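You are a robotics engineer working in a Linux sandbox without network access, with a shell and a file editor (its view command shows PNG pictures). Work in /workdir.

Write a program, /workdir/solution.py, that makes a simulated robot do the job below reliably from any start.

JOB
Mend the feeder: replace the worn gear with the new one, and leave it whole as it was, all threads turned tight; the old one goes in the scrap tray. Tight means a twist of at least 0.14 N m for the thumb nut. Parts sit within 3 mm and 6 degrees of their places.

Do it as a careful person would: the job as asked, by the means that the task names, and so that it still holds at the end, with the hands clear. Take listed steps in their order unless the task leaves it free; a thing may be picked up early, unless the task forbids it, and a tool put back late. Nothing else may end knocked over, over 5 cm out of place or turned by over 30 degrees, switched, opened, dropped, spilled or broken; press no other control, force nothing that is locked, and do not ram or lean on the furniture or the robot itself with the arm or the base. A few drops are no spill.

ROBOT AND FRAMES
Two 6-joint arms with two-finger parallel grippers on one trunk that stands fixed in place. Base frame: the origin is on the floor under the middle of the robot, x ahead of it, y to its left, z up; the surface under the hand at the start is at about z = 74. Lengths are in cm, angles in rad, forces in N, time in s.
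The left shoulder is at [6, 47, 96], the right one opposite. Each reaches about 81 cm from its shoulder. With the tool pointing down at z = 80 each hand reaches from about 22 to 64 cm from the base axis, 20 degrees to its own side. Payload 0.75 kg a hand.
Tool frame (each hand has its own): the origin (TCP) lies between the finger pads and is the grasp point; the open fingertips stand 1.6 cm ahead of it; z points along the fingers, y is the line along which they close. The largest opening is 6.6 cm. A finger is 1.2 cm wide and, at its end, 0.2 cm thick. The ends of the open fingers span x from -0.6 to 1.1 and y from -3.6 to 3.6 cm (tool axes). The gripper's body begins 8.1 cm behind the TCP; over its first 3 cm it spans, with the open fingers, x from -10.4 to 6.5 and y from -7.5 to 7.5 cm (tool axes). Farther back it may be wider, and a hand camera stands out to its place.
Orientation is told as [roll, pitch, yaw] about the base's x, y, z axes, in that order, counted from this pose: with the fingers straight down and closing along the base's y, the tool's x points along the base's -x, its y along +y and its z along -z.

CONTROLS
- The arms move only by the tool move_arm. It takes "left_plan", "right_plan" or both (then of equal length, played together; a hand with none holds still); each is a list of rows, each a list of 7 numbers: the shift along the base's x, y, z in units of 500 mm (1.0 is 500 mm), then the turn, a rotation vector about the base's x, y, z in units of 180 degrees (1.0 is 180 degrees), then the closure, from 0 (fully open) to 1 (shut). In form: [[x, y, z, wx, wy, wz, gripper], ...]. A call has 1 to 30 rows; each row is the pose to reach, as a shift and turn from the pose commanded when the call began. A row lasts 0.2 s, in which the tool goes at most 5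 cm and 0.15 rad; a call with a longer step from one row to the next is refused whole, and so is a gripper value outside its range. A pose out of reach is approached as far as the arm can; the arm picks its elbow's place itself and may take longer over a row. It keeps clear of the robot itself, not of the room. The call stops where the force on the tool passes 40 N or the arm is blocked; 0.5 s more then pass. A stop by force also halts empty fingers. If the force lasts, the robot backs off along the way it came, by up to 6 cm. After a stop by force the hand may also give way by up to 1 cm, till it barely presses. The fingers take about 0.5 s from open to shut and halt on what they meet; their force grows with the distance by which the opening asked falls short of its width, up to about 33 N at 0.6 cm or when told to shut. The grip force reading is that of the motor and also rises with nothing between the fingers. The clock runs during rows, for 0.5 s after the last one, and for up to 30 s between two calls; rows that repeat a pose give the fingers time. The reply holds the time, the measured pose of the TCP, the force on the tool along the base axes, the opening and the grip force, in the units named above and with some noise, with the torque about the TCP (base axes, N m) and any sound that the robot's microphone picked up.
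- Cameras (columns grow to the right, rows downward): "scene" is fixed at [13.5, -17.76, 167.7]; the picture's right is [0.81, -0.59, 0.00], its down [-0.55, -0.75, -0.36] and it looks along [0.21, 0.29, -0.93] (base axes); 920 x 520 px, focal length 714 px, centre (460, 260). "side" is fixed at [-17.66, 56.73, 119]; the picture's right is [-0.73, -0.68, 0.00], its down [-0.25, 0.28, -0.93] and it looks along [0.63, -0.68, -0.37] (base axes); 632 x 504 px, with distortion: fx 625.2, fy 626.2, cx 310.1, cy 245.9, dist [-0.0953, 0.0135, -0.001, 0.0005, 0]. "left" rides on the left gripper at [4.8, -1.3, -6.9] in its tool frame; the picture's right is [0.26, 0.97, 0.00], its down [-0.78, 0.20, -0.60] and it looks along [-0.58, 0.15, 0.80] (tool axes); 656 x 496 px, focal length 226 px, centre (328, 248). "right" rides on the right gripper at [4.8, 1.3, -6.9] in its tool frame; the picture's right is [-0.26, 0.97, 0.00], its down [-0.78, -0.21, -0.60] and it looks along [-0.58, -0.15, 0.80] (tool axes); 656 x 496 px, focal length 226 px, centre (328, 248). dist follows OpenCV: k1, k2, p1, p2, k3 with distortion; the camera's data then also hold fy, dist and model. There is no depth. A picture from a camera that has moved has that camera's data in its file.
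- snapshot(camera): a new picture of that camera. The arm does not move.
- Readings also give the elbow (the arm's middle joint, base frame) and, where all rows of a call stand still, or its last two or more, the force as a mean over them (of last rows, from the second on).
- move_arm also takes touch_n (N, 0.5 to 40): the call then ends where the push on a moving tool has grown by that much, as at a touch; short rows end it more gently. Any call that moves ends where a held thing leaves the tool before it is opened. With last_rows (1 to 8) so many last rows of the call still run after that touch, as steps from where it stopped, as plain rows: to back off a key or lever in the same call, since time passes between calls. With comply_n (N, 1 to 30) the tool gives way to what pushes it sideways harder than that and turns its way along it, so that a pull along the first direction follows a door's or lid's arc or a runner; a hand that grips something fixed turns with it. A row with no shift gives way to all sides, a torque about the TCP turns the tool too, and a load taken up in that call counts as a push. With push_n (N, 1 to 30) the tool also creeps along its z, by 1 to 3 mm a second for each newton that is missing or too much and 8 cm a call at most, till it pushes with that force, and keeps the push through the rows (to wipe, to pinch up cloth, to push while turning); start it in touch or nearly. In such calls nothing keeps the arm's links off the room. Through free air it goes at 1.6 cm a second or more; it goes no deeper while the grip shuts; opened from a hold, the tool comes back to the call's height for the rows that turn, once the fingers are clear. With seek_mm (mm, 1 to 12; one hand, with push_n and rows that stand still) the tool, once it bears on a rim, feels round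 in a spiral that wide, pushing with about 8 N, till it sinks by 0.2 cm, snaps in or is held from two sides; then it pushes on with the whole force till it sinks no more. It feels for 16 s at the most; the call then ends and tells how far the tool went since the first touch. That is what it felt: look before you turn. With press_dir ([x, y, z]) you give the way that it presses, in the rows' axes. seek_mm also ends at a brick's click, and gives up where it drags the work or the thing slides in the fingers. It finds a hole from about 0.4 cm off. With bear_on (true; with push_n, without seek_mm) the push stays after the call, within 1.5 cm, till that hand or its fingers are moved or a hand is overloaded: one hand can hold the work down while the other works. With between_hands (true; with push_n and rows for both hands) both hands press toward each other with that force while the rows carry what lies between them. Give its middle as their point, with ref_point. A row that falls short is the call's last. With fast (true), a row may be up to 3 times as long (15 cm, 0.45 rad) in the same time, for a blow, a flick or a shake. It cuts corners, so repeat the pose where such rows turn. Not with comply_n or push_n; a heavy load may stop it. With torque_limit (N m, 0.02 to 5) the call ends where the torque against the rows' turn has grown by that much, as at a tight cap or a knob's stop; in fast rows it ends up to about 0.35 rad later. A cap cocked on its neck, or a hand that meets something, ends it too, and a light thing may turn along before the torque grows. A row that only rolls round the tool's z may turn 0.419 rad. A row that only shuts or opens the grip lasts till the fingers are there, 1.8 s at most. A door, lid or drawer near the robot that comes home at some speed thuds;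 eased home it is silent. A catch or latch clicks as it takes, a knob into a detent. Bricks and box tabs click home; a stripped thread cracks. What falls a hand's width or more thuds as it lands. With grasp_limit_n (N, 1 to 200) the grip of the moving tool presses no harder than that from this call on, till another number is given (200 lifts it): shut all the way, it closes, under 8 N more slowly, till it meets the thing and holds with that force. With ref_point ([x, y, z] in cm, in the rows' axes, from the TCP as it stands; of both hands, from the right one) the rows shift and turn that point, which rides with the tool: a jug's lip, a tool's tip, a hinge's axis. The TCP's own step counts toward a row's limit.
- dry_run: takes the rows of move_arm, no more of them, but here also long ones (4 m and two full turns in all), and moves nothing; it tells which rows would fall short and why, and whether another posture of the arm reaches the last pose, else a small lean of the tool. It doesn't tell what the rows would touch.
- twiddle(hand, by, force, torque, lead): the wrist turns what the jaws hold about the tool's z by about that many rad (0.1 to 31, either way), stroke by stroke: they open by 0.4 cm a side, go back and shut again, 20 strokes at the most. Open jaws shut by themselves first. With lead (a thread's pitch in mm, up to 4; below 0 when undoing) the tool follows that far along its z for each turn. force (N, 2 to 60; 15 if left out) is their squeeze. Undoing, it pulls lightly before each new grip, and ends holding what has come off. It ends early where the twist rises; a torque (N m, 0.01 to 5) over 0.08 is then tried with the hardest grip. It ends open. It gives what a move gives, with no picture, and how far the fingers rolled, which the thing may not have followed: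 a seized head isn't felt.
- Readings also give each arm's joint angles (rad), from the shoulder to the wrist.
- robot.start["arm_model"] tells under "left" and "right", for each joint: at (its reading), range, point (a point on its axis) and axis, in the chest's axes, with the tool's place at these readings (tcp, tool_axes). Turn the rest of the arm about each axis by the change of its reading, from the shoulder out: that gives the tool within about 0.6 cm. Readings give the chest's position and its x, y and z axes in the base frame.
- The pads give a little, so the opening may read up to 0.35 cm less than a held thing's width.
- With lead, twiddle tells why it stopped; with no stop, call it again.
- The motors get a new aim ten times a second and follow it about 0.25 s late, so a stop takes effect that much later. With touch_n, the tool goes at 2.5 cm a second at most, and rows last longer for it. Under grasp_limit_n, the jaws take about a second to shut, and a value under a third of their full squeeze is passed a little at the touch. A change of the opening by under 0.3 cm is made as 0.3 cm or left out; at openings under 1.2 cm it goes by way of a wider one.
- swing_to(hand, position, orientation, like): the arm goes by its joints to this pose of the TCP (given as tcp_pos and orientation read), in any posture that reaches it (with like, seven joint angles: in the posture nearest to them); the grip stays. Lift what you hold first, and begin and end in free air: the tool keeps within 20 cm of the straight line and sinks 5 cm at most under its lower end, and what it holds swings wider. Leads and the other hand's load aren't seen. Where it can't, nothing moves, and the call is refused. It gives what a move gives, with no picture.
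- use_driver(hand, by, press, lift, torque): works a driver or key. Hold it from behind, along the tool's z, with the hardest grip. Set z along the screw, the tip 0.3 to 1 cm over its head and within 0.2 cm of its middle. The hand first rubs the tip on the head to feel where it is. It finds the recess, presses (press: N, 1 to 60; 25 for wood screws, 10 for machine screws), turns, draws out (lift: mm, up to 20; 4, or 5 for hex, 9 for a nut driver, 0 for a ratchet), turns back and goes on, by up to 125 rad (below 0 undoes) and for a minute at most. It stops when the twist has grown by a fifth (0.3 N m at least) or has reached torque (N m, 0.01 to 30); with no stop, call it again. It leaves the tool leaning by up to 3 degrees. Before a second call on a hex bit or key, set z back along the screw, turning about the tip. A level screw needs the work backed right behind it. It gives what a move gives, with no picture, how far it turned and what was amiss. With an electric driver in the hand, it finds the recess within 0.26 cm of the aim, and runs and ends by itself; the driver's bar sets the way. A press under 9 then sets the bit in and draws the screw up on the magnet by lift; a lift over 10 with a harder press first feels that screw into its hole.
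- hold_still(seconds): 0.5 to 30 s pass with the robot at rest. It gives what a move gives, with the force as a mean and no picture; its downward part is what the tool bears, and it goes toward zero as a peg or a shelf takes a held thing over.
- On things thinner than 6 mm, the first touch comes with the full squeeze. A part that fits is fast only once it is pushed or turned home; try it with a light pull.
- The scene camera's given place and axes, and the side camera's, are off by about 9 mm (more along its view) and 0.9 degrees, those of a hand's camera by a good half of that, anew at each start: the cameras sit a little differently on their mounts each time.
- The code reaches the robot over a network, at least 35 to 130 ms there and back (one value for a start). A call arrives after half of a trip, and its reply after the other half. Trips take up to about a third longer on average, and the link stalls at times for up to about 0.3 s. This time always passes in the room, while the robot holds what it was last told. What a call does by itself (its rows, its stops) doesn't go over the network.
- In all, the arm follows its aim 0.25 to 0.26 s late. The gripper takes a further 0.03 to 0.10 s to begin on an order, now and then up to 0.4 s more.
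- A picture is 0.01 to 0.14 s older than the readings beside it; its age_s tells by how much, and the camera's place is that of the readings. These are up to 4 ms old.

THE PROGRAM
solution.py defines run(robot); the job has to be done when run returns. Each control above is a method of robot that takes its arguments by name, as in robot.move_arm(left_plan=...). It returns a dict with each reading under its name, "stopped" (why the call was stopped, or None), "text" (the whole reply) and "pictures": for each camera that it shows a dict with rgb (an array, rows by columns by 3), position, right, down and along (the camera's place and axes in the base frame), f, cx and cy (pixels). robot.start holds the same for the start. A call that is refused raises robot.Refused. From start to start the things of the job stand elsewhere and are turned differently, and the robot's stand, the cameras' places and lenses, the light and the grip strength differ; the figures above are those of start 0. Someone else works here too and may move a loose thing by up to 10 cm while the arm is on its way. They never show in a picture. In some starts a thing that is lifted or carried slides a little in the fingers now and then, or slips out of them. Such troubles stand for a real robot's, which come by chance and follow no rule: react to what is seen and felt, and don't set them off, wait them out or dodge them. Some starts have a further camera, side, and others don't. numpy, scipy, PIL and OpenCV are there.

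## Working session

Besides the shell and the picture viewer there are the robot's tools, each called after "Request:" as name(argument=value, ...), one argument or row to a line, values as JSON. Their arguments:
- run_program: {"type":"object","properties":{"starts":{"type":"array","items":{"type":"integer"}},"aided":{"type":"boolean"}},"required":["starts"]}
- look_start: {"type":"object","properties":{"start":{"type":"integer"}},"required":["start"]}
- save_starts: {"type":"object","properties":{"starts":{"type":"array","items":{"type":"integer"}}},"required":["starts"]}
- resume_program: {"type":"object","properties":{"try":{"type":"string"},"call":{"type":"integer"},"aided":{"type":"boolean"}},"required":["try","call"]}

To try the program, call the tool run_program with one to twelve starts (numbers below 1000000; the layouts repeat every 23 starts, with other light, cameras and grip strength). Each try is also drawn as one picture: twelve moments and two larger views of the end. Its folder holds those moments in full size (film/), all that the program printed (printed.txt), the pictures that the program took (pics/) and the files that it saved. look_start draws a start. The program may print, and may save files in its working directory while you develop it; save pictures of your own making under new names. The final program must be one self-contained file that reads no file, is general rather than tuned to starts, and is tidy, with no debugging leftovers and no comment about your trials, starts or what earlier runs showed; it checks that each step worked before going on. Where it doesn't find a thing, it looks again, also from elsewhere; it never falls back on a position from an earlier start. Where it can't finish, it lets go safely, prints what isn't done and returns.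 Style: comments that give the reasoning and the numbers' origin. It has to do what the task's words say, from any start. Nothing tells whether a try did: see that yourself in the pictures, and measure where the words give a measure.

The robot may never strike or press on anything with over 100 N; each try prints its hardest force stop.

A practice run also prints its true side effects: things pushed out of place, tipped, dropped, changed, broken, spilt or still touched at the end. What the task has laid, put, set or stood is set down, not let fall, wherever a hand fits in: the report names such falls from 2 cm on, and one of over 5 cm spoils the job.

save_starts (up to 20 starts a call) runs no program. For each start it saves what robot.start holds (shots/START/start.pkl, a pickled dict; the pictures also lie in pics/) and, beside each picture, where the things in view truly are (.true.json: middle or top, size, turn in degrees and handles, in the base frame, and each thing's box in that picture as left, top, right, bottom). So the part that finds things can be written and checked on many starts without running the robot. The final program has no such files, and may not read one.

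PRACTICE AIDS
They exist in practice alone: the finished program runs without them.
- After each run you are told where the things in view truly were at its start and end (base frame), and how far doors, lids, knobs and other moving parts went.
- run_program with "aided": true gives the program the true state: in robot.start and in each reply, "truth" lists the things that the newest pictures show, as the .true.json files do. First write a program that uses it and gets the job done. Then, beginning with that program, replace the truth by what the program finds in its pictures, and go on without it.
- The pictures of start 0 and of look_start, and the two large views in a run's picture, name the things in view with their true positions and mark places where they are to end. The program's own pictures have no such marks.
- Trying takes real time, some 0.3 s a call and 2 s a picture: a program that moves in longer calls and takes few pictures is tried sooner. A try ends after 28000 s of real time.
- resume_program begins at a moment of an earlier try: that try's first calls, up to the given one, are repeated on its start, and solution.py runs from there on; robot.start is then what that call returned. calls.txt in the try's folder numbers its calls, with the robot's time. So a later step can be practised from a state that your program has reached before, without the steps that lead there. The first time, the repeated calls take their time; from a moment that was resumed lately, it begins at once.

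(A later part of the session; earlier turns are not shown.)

```bash
cd /workdir && ls && ls runs | tail -20 && wc -l src/*.py && cat dev/build.sh && cat src/00_dbg.py src/10_geometry.py src/20_models.py
```

```text
__pycache__
dev
pics
runs
shots
solution.py
src
start0
v
011_start6
012_start6
013_start0
013_start1
013_start10
013_start11
013_start2
013_start3
013_start4
013_start5
013_start6
013_start7
013_start8
013_start9
014_start6
014_start7
015_start1
015_start20
015_start21
015_start7
   47 src/00_dbg.py
  141 src/10_geometry.py
   79 src/20_models.py
  232 src/30_vision.py
   39 src/35_bench.py
  363 src/40_hand.py
  537 src/50_job.py
 1438 total
#!/bin/bash
cd /workdir; cat src/*.py "$@" > solution.py; python3 -m py_compile solution.py
import pickle as _pk, numpy as _np
_np.set_printoptions(precision=2, suppress=True, linewidth=200)
_LOGF = open('log.txt', 'w') if __name__ != '__main__' and not globals().get('OFFLINE') else None
def LOG(*a):
    s = ' '.join(f'{x:.2f}' if isinstance(x, (float, _np.floating)) else str(x) for x in a)
    if _LOGF: _LOGF.write(s + '\n'); _LOGF.flush()
    else: print(s)
_N = [0]; _J = {}
NAMES = dict(wheel='feed wheel', nut='thumb nut', cover='feeder cover', worn='worn gear', new='new gear', tray='scrap tray')
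def TRUE(rep, name):
    for t in rep.get('truth', []):
        if t['name'] == name: return t
def KEEP(tag, view, hand=None, **kw):
    _N[0] += 1; job = _J['job']
    d = dict(jpg=cv2.imencode('.png', view.rgb.astype('u1'))[1], f=view.f, centre=view.centre, cam=(view.pose.p, view.pose.R), truth=_J.get('truth'))
    if getattr(job, 'feeder', None) is not None:
        d.update(F=(job.feeder.p, job.feeder.R), on=list(job.mounted), loose={k: (v.p, v.R) for k, v in job.loose.items()})
    if hand is not None:
        d.update(side=hand.side, tool=(hand.pose.p, hand.pose.R), width=hand.width, held=hand.held, q=hand.q, error=hand.error,
                 grip=None if hand.grip is None else (hand.grip.p, hand.grip.R))
    for k, v in kw.items(): d[k] = (v.p, v.R) if hasattr(v, 'R') else v
    _pk.dump(d, open(f'k{_N[0]:03d}_{tag}.pkl', 'wb'))
    LOG(f'PIC k{_N[0]:03d}_{tag}')
def TRUTH(name, pose):
    t = TRUE(dict(truth=_J.get('truth') or []), NAMES[name]); job = _J['job']
    if t and 'centre' in t and 'F0' in _J:
        h = dict(wheel=.8, nut=.69, cover=.4, worn=.99, new=.99)[name]
        c = _np.array(t['centre']) - _J['F0']
        LOG('      TRUE', name, c - [0, 0, h], 'est-true', pose @ [0, 0, h] - job.feeder.p - c, 'yaw', t['yaw'], 'tilt', t['tilt'], 'est tilt', pose.tilt / DEG)
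class SPY:
    def __init__(self, robot):
        self.robot, self.start, self.Refused, self.n = robot, robot.start, robot.Refused, 0
        t = TRUE(robot.start, 'feed wheel')
        if t: _J['F0'] = _np.array([round(t['centre'][0]), round(t['centre'][1]), 74.0])
    def __getattr__(self, name):
        def call(**kw):
            r = getattr(self.robot, name)(**kw); self.n += 1; _J['n'] = self.n
            if name == 'snapshot': _J['truth'] = r.get('truth')
            return r
        return call
def NOTE(hand, reply):
    x = [l for l in reply['text'].split('\n') if l.strip() and not l.startswith(('left', 'right', 'chest', 'time', 'stops so far'))]
    if x or reply['stopped']: LOG('NOTE', _J.get('n'), hand.side, reply['stopped'], x)
def STATE(hand, tag, goal=None):
    P = hand.pose @ hand.grip if hand.held else hand.pose @ Pose([0, 0, TIP], TOOL_DOWN)
    LOG(tag, f"#{_J.get('n')}", 'p', P.p - _J['job'].feeder.p, 'off', '' if goal is None else (P.p - goal @ hand.point)[:2], 'lean', (P.R[:2, 2] / DEG).round(1), f'B {hand.bearing:.1f}', 'F', hand.force[:2].round().astype(int),
        'tw', hand.twist, 'w', hand.width, 'q2', hand.q[2], 'lead', ((hand.command - hand.q) * 1000).round().astype(int))
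import copy
import re
from collections import namedtuple
from operator import itemgetter

import cv2
import numpy as np
from scipy.ndimage import distance_transform_edt
from scipy.spatial import ConvexHull
from scipy.spatial.transform import Rotation

DEG = np.pi / 180
UP = np.array([0.0, 0.0, 1.0])


# ---------------------------------------------------------------- geometry

def turn(vector):
    return Rotation.from_rotvec(np.array(vector, float)).as_matrix()


def length(vector):
    return float(np.linalg.norm(vector))


def unit(vector):
    return np.asarray(vector, float) / max(length(vector), 1e-9)


def beyond(vector, band):
    """What is left of a vector when it is shortened by `band`."""
    return unit(vector) * max(length(vector) - band, 0)


def wrap(angle, period=2 * np.pi):
    return (angle + period / 2) % period - period / 2


def turn_onto(a, b):
    """The least rotation that takes direction a to direction b."""
    axis = np.cross(a, b)
    return turn(unit(axis) * np.arctan2(length(axis), np.dot(a, b)))


class Pose:
    """A rigid placement. A twist is (shift, rotation vector about the pose's own origin)."""

    def __init__(self, p=(0, 0, 0), R=np.eye(3)):
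        self.p, self.R = np.array(p, float), np.array(R, float)

    def __matmul__(self, other):
        if isinstance(other, Pose):
            return Pose(self.R @ other.p + self.p, self.R @ other.R)
        return np.asarray(other, float) @ self.R.T + self.p

    def inv(self):
        return Pose(-self.R.T @ self.p, self.R.T)

    def plus(self, twist):
        return Pose(self.p + twist[:3], turn(twist[3:]) @ self.R)

    def minus(self, other):
        return np.r_[self.p - other.p, Rotation.from_matrix(self.R @ other.R.T).as_rotvec()]

    def shifted(self, shift):
        return Pose(self.p + shift, self.R)

    def turned(self, R, point):
        """Rotated by R about a point that is given in the pose's own frame."""
        return Pose(self @ point - R @ self.R @ point, R @ self.R)

    @property
    def yaw(self):
        return np.arctan2(-self.R[0, 1], self.R[1, 1])

    @property
    def tilt(self):
        return np.arccos(np.clip(self.R[2, 2], -1, 1))


def angle_between(a, b):
    return np.arccos(np.clip(unit(a) @ unit(b), -1, 1))


def upright(p, yaw=0.0):
    return Pose(p, turn(UP * yaw))


TOOL_DOWN = np.diag([-1.0, 1.0, -1.0])     # the pose from which orientations are counted


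def pointing_down(p, yaw=0.0):
    return Pose(p, turn(UP * yaw) @ TOOL_DOWN)


class Solid:
    """A convex piece of one stuff. Only outlines of pieces that are `sharp` are fitted."""

    def __init__(self, stuff, points, sharp=True):
        self.stuff, self.points, self.sharp = stuff, np.array(points, float), sharp
        faces = ConvexHull(self.points).equations
        self.faces = faces[np.unique(faces.round(4), axis=0, return_index=True)[1]]

    def entry(self, origin, rays):
        """How far along each ray the piece is met; inf where it is missed."""
        slope = rays @ self.faces[:, :3].T
        slope[slope == 0] = 1e-12
        t = -(self.faces[:, :3] @ origin + self.faces[:, 3]) / slope
        near = np.where(slope < 0, t, -np.inf).max(1)
        far = np.where(slope > 0, t, np.inf).min(1)
        return np.where((near < far) & (near > 0), near, np.inf)

    def gap(self, points):
        """How far the nearest of these points is from the piece, at least."""
        return (points @ self.faces[:, :3].T + self.faces[:, 3]).max(1).min()


class Ring:
    """A level circle that shows within an outline: the rim of a hole or of a top face."""

    def __init__(self, radius, z, y=0.0):
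        self.centre, self.radius = np.array([0.0, y, z]), radius


def box(x, y, z, chamfer=0.0):
    """Corners of a box; x, y, z are ranges, or half sizes where they are single numbers."""
    spans = [(-s, s) if np.isscalar(s) else s for s in (x, y, z)]
    points = []
    for ends in np.ndindex(2, 2, 2):
        corner = np.array([span[end] for span, end in zip(spans, ends)], float)
        inward = chamfer * (1 - 2 * np.array(ends))
        points += [corner + inward * (1 - axis) for axis in np.eye(3)] if chamfer else [corner]
    return points


def lathe(profile, x=0.0, y=0.0, sides=24):
    """Corners of a round piece with a profile of (radius, z); the facets straddle the circle."""
    a = np.arange(sides) * 2 * np.pi / sides
    grow = 1 + (np.pi / sides) ** 2 / 3
    return np.concatenate([np.c_[x + grow * r * np.cos(a), y + grow * r * np.sin(a), np.full(sides, z)]
                           for r, z in profile])


# ---------------------------------------------------------------- the things
# Sizes are in cm, measured in close pictures. Each body has its origin in the middle of its foot.
# The feeder's origin is on its shaft; the stud for the nut is on its -y side.

BENCH = 74.0
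FLOOR = 0.4     # of the tray and of the dish, over the bench
POST = 3.3      # from the shaft to the two posts that bear the cover
TIP = 1.6       # the fingertips stand this far ahead of the TCP

FRAME = [Solid('blue', box(3.2, 3.2, (0, 2.1), 0.27)),
         Solid('blue', box(1.17, 5.41, (0, 0.41))),
         Solid('motor', box(2.0, 2.0, (2.1, 4.4), 0.2), sharp=False),
         Solid('red', box(2.285, 4.185, (4.4, 4.99), 0.125)),
         Solid('red', lathe([(0.56, 5), (0.56, 7.19)], y=POST, sides=16)),
         Solid('red', lathe([(0.56, 5), (0.56, 7.19)], y=-POST, sides=16)),
         Solid('lever', box((-4.49, 1.5), (2.06, 2.64), (5.15, 5.5))),
         Solid('idler', lathe([(0.65, 5.2), (0.65, 6.3)], y=1.9, sides=12), sharp=False),
         Solid('tube', box((1.2, 3.6), (0.7, 1.5), (5.0, 5.9)), sharp=False),
         Solid('steel', lathe([(0.25, 5.0), (0.25, 9.15), (0.1, 9.45)], sides=12), sharp=False),
         Solid('steel', lathe([(0.24, 7.2), (0.24, 8.77), (0.1, 8.97)], y=-POST, sides=12), sharp=False),
         Solid('steel', lathe([(0.24, 7.2), (0.24, 7.7), (0.1, 7.9)], y=POST, sides=12), sharp=False)]


def gear(stuff):
    return [Solid(stuff, lathe([(1.015, 0), (1.015, 0.88)])), Solid(stuff, lathe([(0.795, 0.88), (0.795, 1.98)]))]


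MODEL = dict(
    wheel=[Solid('white', lathe([(1.55, 0), (1.55, 0.9)])),
           Solid('white', lathe([(1.46, 0.9), (1.46, 1.42), (1.28, 1.6)]))],
    nut=[Solid('metal', lathe([(0.6, 0), (0.6, 0.42)]), sharp=False),
         Solid('metal', lathe([(1.065, 0.42), (1.065, 1.38)])), Ring(0.29, 1.38), Ring(1.04, 1.38)],
    cover=[Solid('yellow', box(1.7, 4.2, (0, 0.8)))] + [Ring(0.295, 0.8, y) for y in (-POST, 0, POST)],
    worn=gear('iron'),
    new=gear('brass') + [Ring(0.3, 1.98)],
    tray=[Solid('red', box(5, 5, (0, FLOOR)))]
    + [Solid('red', box((4.6, 5), 5, (0, 2.2)) @ turn(UP * k * np.pi / 2)) for k in range(4)])

# seat: where the part's foot belongs on the feeder. entry: the tip of the pin that it goes on.
# rests: the height at which it lies when merely put on. tips: the fingertips' height over its foot.
# width: what the fingers read on it. opening: room for them round it, short of the feeder's pieces.
Part = namedtuple('Part', 'title seat entry rests tips width opening')
PARTS = dict(wheel=Part('feed wheel', (0, 0, 8.4), 9.45, 8.5, 0.3, 3.07, 4.4),
             nut=Part('thumb nut', (0, -POST, 8.0), 8.97, 8.5, 0.35, 2.05, 3.2),
             cover=Part('cover', (0, 0, 7.2), 9.45, 7.2, 0.15, 3.32, 4.8),
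             worn=Part('worn gear', (0, 0, 5.0), 9.45, 5.0, 1.15, 1.48, 2.6),
             new=Part('new gear', (0, 0, 5.0), 9.45, 5.0, 1.15, 1.48, 2.8))


def solids(model):
    return [piece for piece in model if isinstance(piece, Solid)]


def middle_of(model):
    return np.mean([piece.points.mean(0) for piece in solids(model)], axis=0)


def fingers(opening):
    """Both fingers in the tool frame: the wedge at each tip, and the bulge behind it."""
    h, pieces = opening / 2, []
    for side in (1, -1):
        tip = [(x, h + y, TIP) for x in (-0.164, 0.825) for y in (0.002, 0.169)]
        back = [(-1.068, h + 0.245, -1), (1.52, h + 0.169, -1), (1.349, h + 1.303, -1), (-1.068, h + 1.303, -1)]
        rest = back + [(x, h + y, -5) for x in (-2.5, 2.4) for y in (0.3, 3.6)] + [(1.8, h + 3.0, -2.6)]
        pieces += [Solid('finger', np.array(tip + back) * [1, side, 1]),
                   Solid('finger', np.array(rest) * [1, side, 1], sharp=False)]
    return pieces


def gripper_points(opening):
    """Points on what may strike things: the fingers' backs, the camera, and the gripper body's face."""
    points = [(x, y, -8.1) for x in np.linspace(-10.4, 6.5, 12) for y in np.linspace(-7.5, 7.5, 11)]
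    points += [(x, y, -5.4) for x in (3, 5, 7) for y in np.linspace(-3.3, 3.3, 5)]
    for back in np.linspace(0, 7, 11):
        y = opening / 2 + np.interp(back, [0, 2.6, 4.2, 6.6], [0.17, 1.3, 3.0, 3.6])
        points += [(0.3 + x * (0.5 + 0.3 * back), side * y, TIP - back) for x in (-1, 0, 1) for side in (-1, 1)]
    return np.array(points)
```

```bash
cd /workdir && cat src/30_vision.py src/35_bench.py
```

```text
# ---------------------------------------------------------------- pictures

def ramp(value, zero, one):
    return np.clip((value - zero) / (one - zero), 0, 1)


def tint(rgb):
    """Blueness, greenness and log brightness: shade changes only the last."""
    r, g, b = np.moveaxis(rgb, -1, 0)
    total = r + g + b + 1
    return np.stack([(b - r) / total, (2 * g - r - b) / total, np.log(total)], -1)


class View:
    """A picture, and where its camera is believed to be (axes: right, down, along).

    `slopes` are its colour gradients; `colours` tell from 0 to 1 how much a pixel looks like each
    stuff that has a colour of its own. Grey and white things are known by their edges alone.
    """

    def __init__(self, picture):
        self.rgb = np.asarray(picture['rgb'], np.float32)
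        self.f, self.centre = picture['f'], np.array([picture['cx'], picture['cy']]) - 0.5
        axes = np.array([picture['right'], picture['down'], picture['along']], float).T
        self.pose = Pose(picture['position'], Rotation.from_matrix(axes).as_matrix())
        self.size = np.array(self.rgb.shape[1::-1])
        self.smooth = cv2.GaussianBlur(self.rgb, (0, 0), 1.0)
        self.slopes = [cv2.Sobel(self.smooth, -1, *way, ksize=1, scale=0.5) for way in ((1, 0), (0, 1))]
        r, g, b = np.moveaxis(self.smooth, -1, 0)
        total = r + g + b + 20
        self.colours = dict(
            yellow=ramp((g - b) / total, 0.03, 0.10) * ramp(g / (r + 1), 0.55, 0.68),
            red=ramp((r - g) / total, 0.08, 0.20) * ramp(g / (r + 1), 0.66, 0.52),
            blue=ramp((b - r) / total, 0.17, 0.28),
            brass=ramp((r - b) / total, 0.05, 0.14) * ramp(g / (r + 1), 0.45, 0.58),
            finger=ramp(self.smooth.max(-1), 85, 50))

    def project(self, points):
        q = self.pose.inv() @ points
        return self.centre + self.f * q[..., :2] / np.maximum(q[..., 2:], 0.5)

    def rays(self, pixels):
        xy = (np.asarray(pixels) - self.centre) / self.f
        return np.concatenate([xy, np.ones_like(xy[..., :1])], -1) @ self.pose.R.T

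    def onto_level(self, point, z):
        """Where the line of sight through a point has this height."""
        ray = point - self.pose.p
        return self.pose.p + ray * (z - self.pose.p[2]) / min(ray[2], -1e-3)

    def inside(self, pixels, margin=5):
        return ((pixels > margin) & (pixels < self.size - 1 - margin)).all(-1)

    def covered(self, bodies):
        """The pixels that these bodies take up, and two more all round."""
        mask = np.zeros(self.rgb.shape[:2], np.uint8)
        for model, pose in bodies:
            for piece in solids(model):
                if piece.points[:, 2].max() > FLOOR or piece.stuff == 'finger':
                    cv2.fillConvexPoly(mask, cv2.convexHull(self.project(pose @ piece.points).round().astype(np.int32)), 1)
        return cv2.dilate(mask, np.ones((5, 5))) > 0

    def without(self, bodies):
        """The same view, with the edges and colours of these bodies wiped out."""
        view, keep = copy.copy(self), ~self.covered(bodies)
        view.slopes = [slope * keep[..., None] for slope in self.slopes]
        view.colours = {stuff: colour * keep for stuff, colour in self.colours.items()}
        return view


class Outline:
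    """The points of a body's outline that a view shows, with their normals in the picture.

    The outline of a convex piece is the hull of its projected corners. A point counts where
    the piece is the nearest thing just inside the line and other stuff lies just outside it.
    `others` are (model, pose) of whatever may hide the body or stand behind it.
    """

    def __init__(self, view, model, pose, others=(), step=3.0):
        own = solids(model)
        scene = [(piece, pose) for piece in own] + [(piece, at) for other, at in others for piece in solids(other)]
        stuffs = np.array([piece.stuff for piece, _ in scene] + ['air'])
        found = [self.of_solid(view, piece, pose, step, k) for k, piece in enumerate(own) if piece.sharp]
        scale = view.f / length(pose.p - view.pose.p)
        found += [self.of_ring(view, piece, pose, max(10, int(2 * np.pi * piece.radius * scale / step)))
                  for piece in model if isinstance(piece, Ring) and piece.radius * scale > 3]
        owner, points, normals = (np.concatenate(column) for column in zip(*found))
        pixels = view.project(pose @ points)
        rays = view.rays(np.concatenate([pixels + s * normals for s in (-1.6, -0.3, 0.3, 1.6)]))
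        depth = np.array([piece.entry(at.inv() @ view.pose.p, rays @ at.R) for piece, at in scene])
        nearest = depth.min(0).reshape(4, -1)
        first = np.where(np.isfinite(nearest), depth.argmin(0).reshape(4, -1), -1)
        edge = ((stuffs[first[0]] == stuffs[owner]) & (first[1] == owner) & (stuffs[first[2]] == stuffs[first[3]])
                & (stuffs[first[2]] != stuffs[owner]) & (stuffs[first[2]] != 'finger'))
        own_depth = (view.pose.inv() @ (pose @ points))[:, 2]
        ring = (owner < 0) & (first[1] < len(own)) & (nearest.min(0) > own_depth - 0.25)
        keep = np.where(owner < 0, ring, edge) & view.inside(pixels)
        self.points, self.pixels, self.normals = points[keep], pixels[keep], normals[keep]
        self.stuff = np.where(owner < 0, 'ring', stuffs[owner])[keep]

    @staticmethod
    def of_solid(view, solid, pose, step, index):
        corners = view.project(pose @ solid.points)
        a = cv2.convexHull(corners.astype(np.float32), returnPoints=False)[:, 0]
        b = np.roll(a, -1)
        sides = corners[b] - corners[a]
        lengths = np.linalg.norm(sides, axis=1) + 1e-9
        ends = np.r_[0, np.cumsum(lengths)]
        along = np.arange(step / 2, ends[-1], np.clip(step, ends[-1] / 400, ends[-1] / 16))
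        k = np.searchsorted(ends, along, side='right') - 1
        share = ((along - ends[k]) / lengths[k])[:, None]
        normals = sides[k][:, ::-1] * [1, -1] / lengths[k, None]
        normals *= np.sign(((corners[a[k]] - corners.mean(0)) * normals).sum(1))[:, None]
        points = solid.points[a[k]] * (1 - share) + solid.points[b[k]] * share
        return np.full(len(k), index), points, normals

    @staticmethod
    def of_ring(view, ring, pose, count):
        angles = np.linspace(0, 2 * np.pi, count, endpoint=False)
        outward = np.c_[np.cos(angles), np.sin(angles), 0 * angles]
        points = ring.centre + ring.radius * outward
        pixels = view.project(pose @ points)
        tangents = np.roll(pixels, -1, 0) - np.roll(pixels, 1, 0)
        normals = tangents[:, ::-1] * [1, -1] / (np.linalg.norm(tangents, axis=1, keepdims=True) + 1e-9)
        normals *= np.sign(((pixels - pixels.mean(0)) * normals).sum(1))[:, None]
        return np.full(len(angles), -1), points, normals

    def edges(self, view, reach):
        """The colour step nearest to each point along its normal: offset (px), and whether there is one."""
        s = np.arange(-reach - 1.5, reach + 1.51, 0.5)
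        profile = 0
        for aside in (-1, 0, 1):
            at = self.pixels + aside * self.normals[:, ::-1] * [1, -1]
            at = (at[:, None] + s[:, None] * self.normals[:, None]).astype(np.float32)
            profile = profile + cv2.remap(view.rgb, at[..., 0], at[..., 1], cv2.INTER_CUBIC,
                                          borderMode=cv2.BORDER_REPLICATE) / 3
        step, s = np.linalg.norm(profile[:, 3:] - profile[:, :-3], axis=2), s[:-3] + 0.75
        peak = (step[:, 1:-1] >= step[:, :-2]) & (step[:, 1:-1] > step[:, 2:]) & (step[:, 1:-1] > 12)
        merit = peak * np.minimum(step[:, 1:-1], 60) * np.exp(-0.5 * (s[1:-1] / reach) ** 2)
        i, j = np.arange(len(step)), merit.argmax(1) + 1
        before, here, after = step[i, j - 1], step[i, j], step[i, j + 1]
        return s[j] + 0.25 * (before - after) / np.minimum(before - 2 * here + after, -1e-3), peak.any(1)

    def match(self, view, reach, outward=0.0):
        """How well the outline fits at each shift of up to `reach` px: colour steps across it,
        and the stuff's own colour inside but not outside. Edges of 14 levels a pixel count in full."""
        def around(image, pixel):
            return cv2.getRectSubPix(image, (2 * reach + 1,) * 2, tuple(pixel))

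        score = np.zeros((2 * reach + 1,) * 2)
        for pixel, normal, stuff in zip(self.pixels + outward * self.normals, self.normals, self.stuff):
            across = cv2.addWeighted(around(view.slopes[0], pixel), normal[0], around(view.slopes[1], pixel), normal[1], 0)
            step = np.minimum(np.sqrt(np.einsum('ijk,ijk->ij', across, across)) / 14, 1)
            if stuff in view.colours:
                colour = view.colours[stuff]
                step = 0.4 * step + 0.6 * (around(colour, pixel - 2.2 * normal) - around(colour, pixel + 2.2 * normal))
            score += step
        return score / max(len(self.pixels), 8)


def search(view, model, poses, others, reach):
    """The best of these poses when each may slide across the view by `reach` px, and its score."""
    best = (-1.0, poses[0])
    for pose in poses:
        score = Outline(view, model, pose, others, step=5.0).match(view, reach)
        v, u = np.unravel_index(score.argmax(), score.shape)
        if score[v, u] > best[0]:
            middle = pose @ middle_of(model)
            ray = view.rays(view.project(middle) + [u - reach, v - reach])
            swing = Pose(R=turn_onto(middle - view.pose.p, ray))
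            best = (score[v, u], Pose(view.pose.p) @ swing @ Pose(-view.pose.p) @ pose)
    return best[1], best[0]


class Fit:
    """A body's pose, drawn onto the edges in a view by robust least squares.

    `expected` and `spread` (a twist's standard deviations, or their covariance) hold what the
    picture leaves open. `share` is the part of the outline that found an edge within a pixel,
    `weight` what the picture tells about the twist (an inverse covariance).
    """

    def __init__(self, view, model, start, expected, spread, others=(), reaches=(4, 3, 2, 1.5)):
        spread = np.asarray(spread, float)
        prior = np.linalg.inv(spread if spread.ndim == 2 else np.diag(spread ** 2))
        self.pose, self.share, self.count, self.weight = start, 0.0, 0, np.zeros((6, 6))
        for reach in reaches:
            outline = Outline(view, model, self.pose, others)
            if len(outline.points) < 8:
                self.share = 0.0
                return
            offsets, there = outline.edges(view, reach)
            edges = outline.pixels + offsets[:, None] * outline.normals

            def misses(pose):
                return ((view.project(pose @ outline.points) - edges) * outline.normals).sum(1)

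            for _ in range(4):
                miss = misses(self.pose)
                slope = np.array([misses(self.pose.plus(e)) - miss for e in 1e-4 * np.eye(6)]).T / 1e-4
                # Neighbouring points err alike, so each counts as good to one pixel only.
                weights = there / (1 + (miss / (0.4 * reach)) ** 2)
                self.weight = slope.T @ (weights[:, None] * slope)
                pull = slope.T @ (weights * miss) + prior @ self.pose.minus(expected)
                self.pose = self.pose.plus(-np.linalg.solve(self.weight + prior, pull))
            good = there & (np.abs(misses(self.pose)) < 1.0)
            self.share, self.count = good.mean(), int(good.sum())


def scan(view, bench, model, rests, others, floor=0.0):
    """Every place on the bench where a body may be lying in one of these poses, as (merit, pose).

    The bench is gone over in tiles small enough for the outline to stay alike. The merit is the
    outline's match, less half the match 5 px farther out, which is high only amid clutter.
    """
    wiped, middle, found = view.without(others), middle_of(model), []
    step = max(int((view.pose.p[2] - BENCH) / 8 / Bench.CELL), 1)
    for tile in Bench.GRID[::step, ::step][bench.outside[::step, ::step] < 0.7 * step * Bench.CELL]:
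        if not view.inside(view.project(tile)):
            continue
        reach = int(0.6 * step * Bench.CELL * view.f / length(tile - view.pose.p)) + 2
        pose, score = search(wiped, model, [Pose(tile) @ rest for rest in rests], (), reach)
        rest = min(rests, key=lambda rest: length(pose.minus(rest)[3:]))
        pose = rest.shifted(view.onto_level(pose @ middle, BENCH + floor + (rest @ middle)[2]) - rest @ middle)
        if score > 0.4 and bench.top[bench.cell(pose.p)]:
            pose = Fit(view, model, pose, pose, [1, 1, 0.02, 0.005, 0.005, 0.2], others).pose
            outline = Outline(view, model, pose, others)
            merit = outline.match(wiped, 1).max() - 0.5 * max(outline.match(wiped, 0, outward=5).max(), 0)
            found.append((merit, pose))
    return found


class Bench:
    """The bench top as one view shows it, laid out in square cells.

    `bare` is where the bench's own colour shows. `top` also takes in whatever is narrower than
    16 cm, so the things of the job lie within it, and the leaflet with its drawings does not.
    """

    CELL = 0.25
    GRID = np.stack(np.meshgrid(np.arange(10, 80, CELL), np.arange(-50, 50, CELL), [BENCH], indexing='ij'), -1)[:, :, 0]

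    def __init__(self, view):
        pixels = view.project(self.GRID).astype(np.float32)
        flat = cv2.remap(view.smooth, pixels[..., 0], pixels[..., 1], cv2.INTER_LINEAR)
        # The hands' common working area is mostly bare. The bench's tint varies by 0.015 across it,
        # and is 0.04 or more from that of grey and white things.
        working = (np.abs(self.GRID[..., :2] - [40, 5]) < [10, 20]).all(-1) & view.inside(pixels)
        self.colour = np.median(tint(flat[working]), axis=0)
        bare = (np.abs(tint(flat) - self.colour) < [0.03, 0.025, 0.45]).all(-1).astype(np.uint8)
        pieces = cv2.connectedComponents(cv2.morphologyEx(bare, cv2.MORPH_OPEN, self.disc(1)))[1]
        self.bare = pieces == np.bincount(pieces[working])[1:].argmax() + 1
        rim = len(self.disc(16))
        top = cv2.morphologyEx(np.pad(self.bare, rim).astype(np.uint8), cv2.MORPH_CLOSE, self.disc(16))
        self.top = top[rim:-rim, rim:-rim] > 0
        self.room, self.inland, self.outside = (distance_transform_edt(np.pad(mask, 1))[1:-1, 1:-1] * self.CELL
                                                for mask in (self.bare, self.top, ~self.top))

    def disc(self, diameter):
        return cv2.getStructuringElement(cv2.MORPH_ELLIPSE, (int(diameter / self.CELL) | 1,) * 2)

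    def cell(self, points):
        index = np.round((np.asarray(points)[..., :2] - self.GRID[0, 0, :2]) / self.CELL).astype(int)
        return tuple(np.clip(index, 0, np.array(self.top.shape) - 1).T)

    def gap(self, points):
        """How far points keep from what borders the top. That is taken to rise at 50 degrees, as the leaflet does."""
        out = self.outside[self.cell(points)] - self.inland[self.cell(points)]
        return ((points[:, 2] - BENCH) * np.cos(50 * DEG) - out * np.sin(50 * DEG)).min()
```

```bash
cd /workdir && cat src/40_hand.py
```

```text
# ---------------------------------------------------------------- a hand

class Mishap(Exception):
    """A step has not worked, but may when it is begun afresh."""


class Trouble(Exception):
    """The job can't be finished."""


# Command minus reading, per joint (rad): its mean under the arm's own weight, and the friction's
# dead band to either side of that. Measured by stepping the arm to and fro in free air.
SAG = np.array([0.0, -0.023, -0.010, 0.0, 0.0, 0.0])
PLAY = np.array([0.004, 0.016, 0.008, 0.002, 0.003, 0.007])
WRIST = 20.0        # from the TCP back to the wrist's centre
EASY_REACH = 59.3   # from the shoulder to the wrist's centre; the straight arm has 60.5
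STRAIGHT = 0.45     # least reading of the elbow, which is straight at 0.21
OPENING = 6.7       # opening per unit of closure, with the pads just touching at closure 0.99


class Hand:
    """An arm with its gripper and camera, steered by where the tool truly is.

    The readings are off by joint zero errors, and the camera by its mount. Those are estimated
    (a Kalman filter) from every picture that shows the feeder or the fingers. The state is:
    6 joint offsets, the mount's twist in the tool frame, and a shift of the arm's base.
    """

    def __init__(self, robot, side):
        self.robot, self.side, self.sign = robot, side, 1 if side == 'left' else -1
        model, chest = robot.start['arm_model'][side], np.array(robot.start['chest position'])
        self.joints = [j for j, axis in enumerate(model['axis']) if any(axis)]
        self.zero = np.array(model['at'])[self.joints]
        self.limits = np.array(model['range'])[self.joints] + [0.06, -0.06]
        self.limits[2, 0] = STRAIGHT
        self.axes = [unit(model['axis'][j]) for j in self.joints]
        self.pivots = [chest + model['point'][j] for j in self.joints]
        self.home = Pose(chest + model['tcp'], Rotation.from_matrix(np.array(model['tool_axes']).T).as_matrix())
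        self.shoulder = self.pivots[1]
        axes = np.array([[0.2562, 0.9666, 0], [-0.7755, 0.2055, -0.597], [-0.577, 0.153, 0.8023]])
        axes[[0, 1, 2], [0, 1, 1]] *= self.sign
        self.given_mount = Pose([4.8, -1.3 * self.sign, -6.9], Rotation.from_matrix(axes.T).as_matrix())
        self.forget()
        self.closure, self.held, self.grip, self.heard, self.calibrated = 0.0, None, None, set(), False
        self.q = np.array(robot.start[side + '_joint angles'])[self.joints]
        self.take(robot.start)
        self.command = self.q + SAG / 2
        # A picture's data give the read pose too, but for a fixed offset.
        seen = View(robot.start['pictures'][side]).pose @ self.given_mount.inv()
        self.picture_offset = self.chain(self.q)[0].minus(seen)

    # ---- kinematics

    def chain(self, q):
        """The tool's pose at these joint angles, and its twist per joint."""
        pose, axes, pivots = Pose(), [], []
        for axis, pivot, angle in zip(self.axes, self.pivots, q - self.zero):
            axes.append(pose.R @ axis)
            pivots.append(pose @ pivot)
            R = turn(axis * angle)
            pose = pose @ Pose(pivot - R @ pivot, R)
        pose = pose @ self.home
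        return pose, np.r_[np.cross(axes, pose.p - np.array(pivots)).T, np.transpose(axes)]

    def solve(self, pose, q, limits):
        """Joint angles for a pose. At a joint's limit the place goes first and the tool leans."""
        scale = np.array([1, 1, 1, 1.5, 1.5, 1.5])
        low, high = limits.T
        for _ in range(40):
            at, jacobian = self.chain(q)
            miss, jacobian = scale * pose.minus(at), scale[:, None] * jacobian
            free = np.ones(6, bool)
            for _ in range(2):
                J = jacobian * free
                step = np.linalg.solve(J.T @ J + 1e-3 * np.eye(6), J.T @ miss)
                free &= ~(((q <= low) & (step < 0)) | ((q >= high) & (step > 0)))
            last, q = q, np.clip(q + step * min(1, 0.3 / (np.abs(step).max() + 1e-9)), low, high)
            if np.abs(q - last).max() < 2e-5:
                break
        return q

    def true_pose(self, q, error=None):
        error = self.error if error is None else error
        return self.chain(q + error[:6])[0].shifted(error[12:])

    def angles_for(self, pose, q=None):
        """The readings at which the tool truly has this pose."""
        limits = np.r_[self.limits[:5], [[-np.inf, np.inf]]] + self.error[:6, None]
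        q = self.solve(pose.shifted(-self.error[12:]), (self.q if q is None else q) + self.error[:6], limits)
        q = q - self.error[:6]
        return np.r_[q[:5], np.clip(wrap(q[5]), *self.limits[5])]

    def leaned(self, pose):
        """The pose, leaned about the fingertips till the wrist is within easy reach, and that lean."""
        shoulder = self.shoulder + self.error[12:]
        axis = unit(np.cross(UP, shoulder - pose.p))
        for lean in np.arange(60) * DEG:
            tool = pose.turned(turn(axis * lean), [0, 0, TIP])
            if length(tool @ [0, 0, -WRIST] - shoulder) < EASY_REACH:
                break
        return tool, lean

    def lean_at(self, place):
        return self.leaned(pointing_down(place + UP * (TIP + 1)))[1]

    def camera(self, error=None):
        error = self.error if error is None else error
        return self.true_pose(self.q, error) @ self.given_mount.plus(error[6:12])

    @property
    def pose(self):
        return self.true_pose(self.q)

    @property
    def point(self):
        """The point of the tool that is steered: the foot of what it holds, or else between the fingertips."""
        return self.grip.p if self.held else np.array([0, 0, TIP])

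    def height_at(self, pose):
        return (pose @ self.point)[2] - BENCH

    @property
    def height(self):
        return self.height_at(self.pose)

    # ---- readings and their errors

    def forget(self):
        """Before any picture, the errors are only known by their told size."""
        self.error = np.zeros(15)
        self.doubt = np.diag(np.r_[np.array([2.5, 1, 1, 3, 3, 3]) * DEG, [0.45] * 3, [0.4 * DEG] * 3, 1.5, 1.5, 0.4] ** 2)

    def take(self, reply):
        """Note a reply. The joint readings are coarse; the TCP's reading gives finer angles."""
        def read(name):
            return reply[f'{self.side}_{name}']
        R = Rotation.from_euler('xyz', read('orientation')).as_matrix() @ TOOL_DOWN
        self.moved_to(self.refined(Pose(read('tcp_pos'), R), np.array(read('joint angles'))[self.joints]))
        self.width, self.stopped = read('width'), reply['stopped']
        self.force = np.array(reply.get(self.side + '_mean force', read('wrist_force')))
        self.twist = -np.array(read('wrist_torque')) @ R[:, 2]      # against turning clockwise
        for line in reply['text'].splitlines():
            if line.startswith('heard'):
                self.heard.update(re.findall('[a-z]+', line))
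        self.reply = reply  #dbg
        NOTE(self, reply)  #dbg

    @property
    def bearing(self):
        """The upward force on the tool as the shoulder alone tells it; the elbow's friction drops out."""
        arm = self.chain(self.q)[0] @ [0, 0, -WRIST] - self.shoulder
        return self.force[2] - arm[2] * (self.force[:2] @ arm[:2]) / (arm[:2] @ arm[:2])

    def refined(self, pose, q):
        at, jacobian = self.chain(q)
        J = jacobian / np.r_[[0.01] * 3, [0.001] * 3][:, None]
        miss = pose.minus(at) / np.r_[[0.01] * 3, [0.001] * 3]
        return q + np.linalg.solve(J.T @ J + np.eye(6) / 0.004 ** 2, J.T @ miss)

    def moved_to(self, q):
        """The links bend differently in another posture, so old pictures count for less there."""
        way = length(self.chain(q)[0].p - self.chain(self.q)[0].p) + 3 * abs(q[5] - self.q[5])
        drift = np.r_[np.array([0.01, 0.015, 0.015, 0.03, 0.03, 0.02]) * DEG, np.zeros(6), [0.004] * 3]
        self.doubt = self.doubt + np.diag(drift ** 2) * way
        self.q = q

    def sensitivity(self, measure):
        now = measure(self.error)
        return np.array([measure(self.error + e).minus(now) for e in 1e-4 * np.eye(15)]).T / 1e-4

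    def learn(self, measure, fit, floor):
        """Correct the errors so that measure(errors), a pose, comes to what a fit has found."""
        H = self.sensitivity(measure)
        noise = np.linalg.inv(fit.weight + 1e-6 * np.eye(6)) + np.diag(np.square(floor))
        gain = self.doubt @ H.T @ np.linalg.inv(H @ self.doubt @ H.T + noise)
        self.error = self.error + gain @ fit.pose.minus(measure(self.error))
        self.doubt = (np.eye(15) - gain @ H) @ self.doubt
        self.doubt = (self.doubt + self.doubt.T) / 2

    def look(self):
        view = View(self.robot.snapshot(camera=self.side)['pictures'][self.side])
        self.moved_to(self.refined((view.pose @ self.given_mount.inv()).plus(self.picture_offset), self.q))
        view.pose = self.camera()
        return view

    def in_the_way(self):
        """What rides with the hand and hides things from its camera."""
        riders = [(fingers(self.width), self.pose)]
        return riders + ([(MODEL[self.held], self.pose @ self.grip)] if self.held else [])

    def see_fingers(self, view):
        """Find the camera's mount from where the fingers show."""
        model, tool, camera = fingers(self.width), self.pose, view.pose
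        starts = [tool.shifted(camera.R[:, 2] * d) for d in (-0.8, -0.4, 0, 0.4, 0.8)]
        start, score = search(view, model, starts, (), 36)
        start = Pose(start @ [0, 0, TIP] - tool.R[:, 2] * TIP, tool.R)
        fit = Fit(view, model, start, tool, [0.5] * 3 + [0.4 * DEG] * 3, reaches=(6, 4, 3, 2, 1.5))
        LOG('fingers', self.side, score, fit.share, fit.count, fit.pose.minus(tool))  #dbg
        if fit.share < 0.7:
            return False
        self.learn(lambda e: camera @ self.given_mount.plus(e[6:12]).inv(), fit, [0.02] * 3 + [0.2 * DEG] * 3)
        view.pose = self.camera()
        return True

    def see_fixed(self, view, model, place, others=()):
        """Correct the errors from a body whose place is known."""
        camera, others = view.pose, list(others) + self.in_the_way()

        def shown(error):
            return camera @ self.camera(error).inv() @ place

        H = self.sensitivity(shown)
        spread = 4 * H @ self.doubt @ H.T + np.diag(np.square([0.1] * 3 + [0.5 * DEG] * 3))
        scale = view.f / length(place.p - camera.p)
        reach = int(np.clip(scale * np.sqrt(np.trace(spread[:3, :3])), 6, 60))
        starts = [place]
        if reach > 15:
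            middle = Pose(place.p + 5 * UP)
            starts = [middle @ Pose(unit(middle.p - camera.p) * d, turn(UP * a * DEG)) @ middle.inv() @ place
                      for a in (-7, -3.5, 0, 3.5, 7) for d in (-1, 0, 1)]
        start, score = search(view, model, starts, others, reach)
        fit = Fit(view, model, start, place, spread, others, (6, 5, 4, 3, 2, 1.5) if reach > 15 else (3, 2, 1.5))
        LOG('fixed', self.side, reach, score, fit.share, fit.count, (fit.pose @ [0, 0, 8] - place @ [0, 0, 8]), fit.pose.minus(place)[3:] / DEG)  #dbg
        if fit.share < 0.6 or fit.count < 50:
            return False
        self.learn(shown, fit, [0.01] * 3 + [0.1 * DEG] * 3)
        view.pose = self.camera()
        return True

    def see_held(self, view, others):
        """Find how the held part sits. The pads fix it along y; it may have slid or tipped between them."""
        tool, model, others = self.pose, MODEL[self.held], list(others) + [(fingers(self.width), self.pose)]
        expected, axes = tool @ self.grip, np.kron(np.eye(2), tool.R)
        tipping = 5 * DEG if self.held == 'cover' else 1.5 * DEG     # the tilt of a short round part hardly shows
        spread = axes @ np.diag(np.square([0.4, 0.04, 0.25, 1 * DEG, tipping, 1 * DEG])) @ axes.T
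        fit = Fit(view, model, expected, expected, spread, others)
        start = search(view, model, [expected.shifted(tool.R[:, 2] * d) for d in (-0.4, 0, 0.4, 0.8)], others, 14)[0]
        moved = Fit(view, model, start, expected, spread, others)
        LOG('held', self.held, fit.share, fit.count, (tool.inv() @ fit.pose).minus(self.grip) / np.repeat([1, DEG], 3), '|', moved.share, moved.count, (tool.inv() @ moved.pose).minus(self.grip) / np.repeat([1, DEG], 3))  #dbg
        fit = moved if moved.share > fit.share + 0.1 else fit
        if fit.share > 0.45:
            self.grip = tool.inv() @ fit.pose

    # ---- motion

    def play(self, rows):
        """One call of move_arm. False if it was stopped, which also moves the command to where the arm is."""
        self.take(self.robot.move_arm(**{self.side + '_plan': rows}))
        if self.stopped:
            self.command = self.q.copy()
        if self.held and ('left the tool' in (self.stopped or '') or self.width < 0.6 * PARTS[self.held].width):
            lost, self.held = self.held, None
            raise Mishap(f'the {PARTS[lost].title} slipped out of the fingers')
        return not self.stopped

    def send(self, commands):
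        """Play joint commands as rows, with more rows put between them where a step is too long."""
        waypoints = [self.chain(self.command)[0]]
        for command in commands:
            last = waypoints[-1]
            twist = self.chain(command)[0].minus(last)
            n = max(1, int(np.ceil(max(length(twist[:3]) / 4.5, length(twist[3:]) / 0.14))))
            waypoints += [last.plus(twist * (i + 1) / n) for i in range(n)]
        for i in range(0, len(waypoints) - 1, 30):
            origin, part = waypoints[i], waypoints[i + 1:i + 31]
            if not self.play([np.r_[pose.minus(origin) / np.repeat([50, np.pi], 3), self.closure].tolist() for pose in part]):
                return False
        self.command = np.array(commands[-1])
        return True

    def swing(self, q):
        """Go to these joint angles in free air. Rows only shift the command; after this it is known exactly."""
        like = np.zeros(7)
        like[self.joints] = q
        pose = self.chain(q)[0]
        orientation = Rotation.from_matrix(pose.R @ TOOL_DOWN).as_euler('xyz')
        self.take(self.robot.swing_to(hand=self.side, position=pose.p.tolist(), orientation=orientation.tolist(),
                                      like=like.tolist()))
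        self.command = self.q.copy() if self.stopped else q

    def travel(self, *poses):
        """Go through free air along straight lines, to within a few millimetres."""
        q, steps = self.q, []
        for pose in poses:
            start, end = q, self.angles_for(pose, q)
            a, b = self.true_pose(start).p, self.true_pose(end).p
            n = max(2, int(np.ceil(max(length(b - a) / 3, np.abs(end - start).max() / 0.12))))
            for share in np.arange(1, n + 1) / n:
                between = start + (end - start) * share
                before, q = q, self.angles_for(Pose(a + (b - a) * share, self.true_pose(between).R), between)
                steps.append(q + SAG + 0.6 * np.clip((q - before) / 0.003, -1, 1) * PLAY)
        if not self.send(steps + steps[-1:]):
            raise Mishap(f'the {self.side} arm was stopped on its way')

    def step(self, goal, rise):
        """Rise by so much (sink, if below 0) while the steered point is brought over its place in `goal`.

        The wrist has the least friction, so it takes out the last 0.15 cm, and the lean that this
        leaves is put up with to 1 degree. Errors are taken out by 0.6 per step, as joints slip in
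        jerks. Where the base or the shoulder has to turn round, its command skips the dead band.
        """
        now, point = self.pose, self.point
        aim = self.true_pose(self.angles_for(goal.shifted(UP * (self.height + rise - self.height_at(goal)))))
        miss, spin = 0.6 * (goal @ point - now @ point)[:2], 0.6 * aim.minus(now)[3:]
        coarse = beyond(miss, 0.6 * 0.15)
        R = turn(np.r_[beyond(spin[:2], 0.6 * DEG), beyond(spin[2:], 0.15 * DEG)])
        way = self.angles_for(now.turned(R, point).shifted(np.r_[coarse, rise])) - self.q
        wrist = self.chain(self.q + self.error[:6])[1][:, 3:5]
        lever = wrist[:3] + np.cross(wrist[3:].T, now.R @ point).T
        way[3:5] += np.linalg.solve(lever[:2], miss - coarse)
        wish = [np.sign(way[0]) * (abs(way[0]) > 0.0007), -np.sign(rise), 0, 0, 0, 0]
        lacking = SAG + 0.6 * PLAY * wish - (self.command - self.q)
        slack = np.where(lacking * wish > 0, lacking, 0)
        rows = max(1, int(abs(rise) / 0.3))
        done = self.send([self.command + slack + way * (i + 1) / rows for i in range(rows)])
        STATE(self, '   step', goal)  #dbg
        return done

    def slide(self, goal, pace=0.3, limit=7.0, until=None):
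        """Go straight up or down to a pose. False if more than `limit` N resist; free air reads up to 5."""
        way = np.sign(self.height_at(goal) - self.height)
        for _ in range(60):
            rest = way * (self.height_at(goal) - self.height)
            if rest < 0.1 or until in self.heard:
                return True
            if not self.step(goal, way * min(rest, pace)) or -way * self.bearing > limit:
                break
        return False

    def rise(self, by, limit=12.0):
        return self.slide(self.pose.shifted(UP * by), 0.45, limit)

    def settle(self, goal, within=0.07):
        """Take out what is left of the error to the side. The slight sinking keeps the shoulder's friction one way."""
        for _ in range(5):
            if length((goal @ self.point - self.pose @ self.point)[:2]) < within or self.height < self.height_at(goal) - 0.25:
                return
            self.step(goal, -0.02)

    def relax(self):
        """Put every joint's command in the middle of its dead band: the tool then pushes nowhere."""
        self.send([self.q + SAG])

    def set_opening(self, width):
        self.closure = float(np.clip(0.99 - width / OPENING, 0, 1))
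        self.send([self.command] * 2)

    def roll(self, angle):
        """Turn the last joint alone; more than 0 is anticlockwise from above."""
        calls = int(np.ceil(abs(angle) / 3))
        for _ in range(calls):
            part = self.sign * angle / calls
            n, axis = int(np.ceil(abs(part) / 0.4)), self.chain(self.command)[1][3:, 5]
            rows = [[0, 0, 0, *(axis * part * (i + 1) / n / np.pi), self.closure] for i in range(n)]
            if not self.play(rows):
                raise Mishap(f'the {self.side} wrist was stopped')
            self.command = self.command + [0, 0, 0, 0, 0, part]

    @property
    def rolled(self):
        return self.sign * self.q[5]
```

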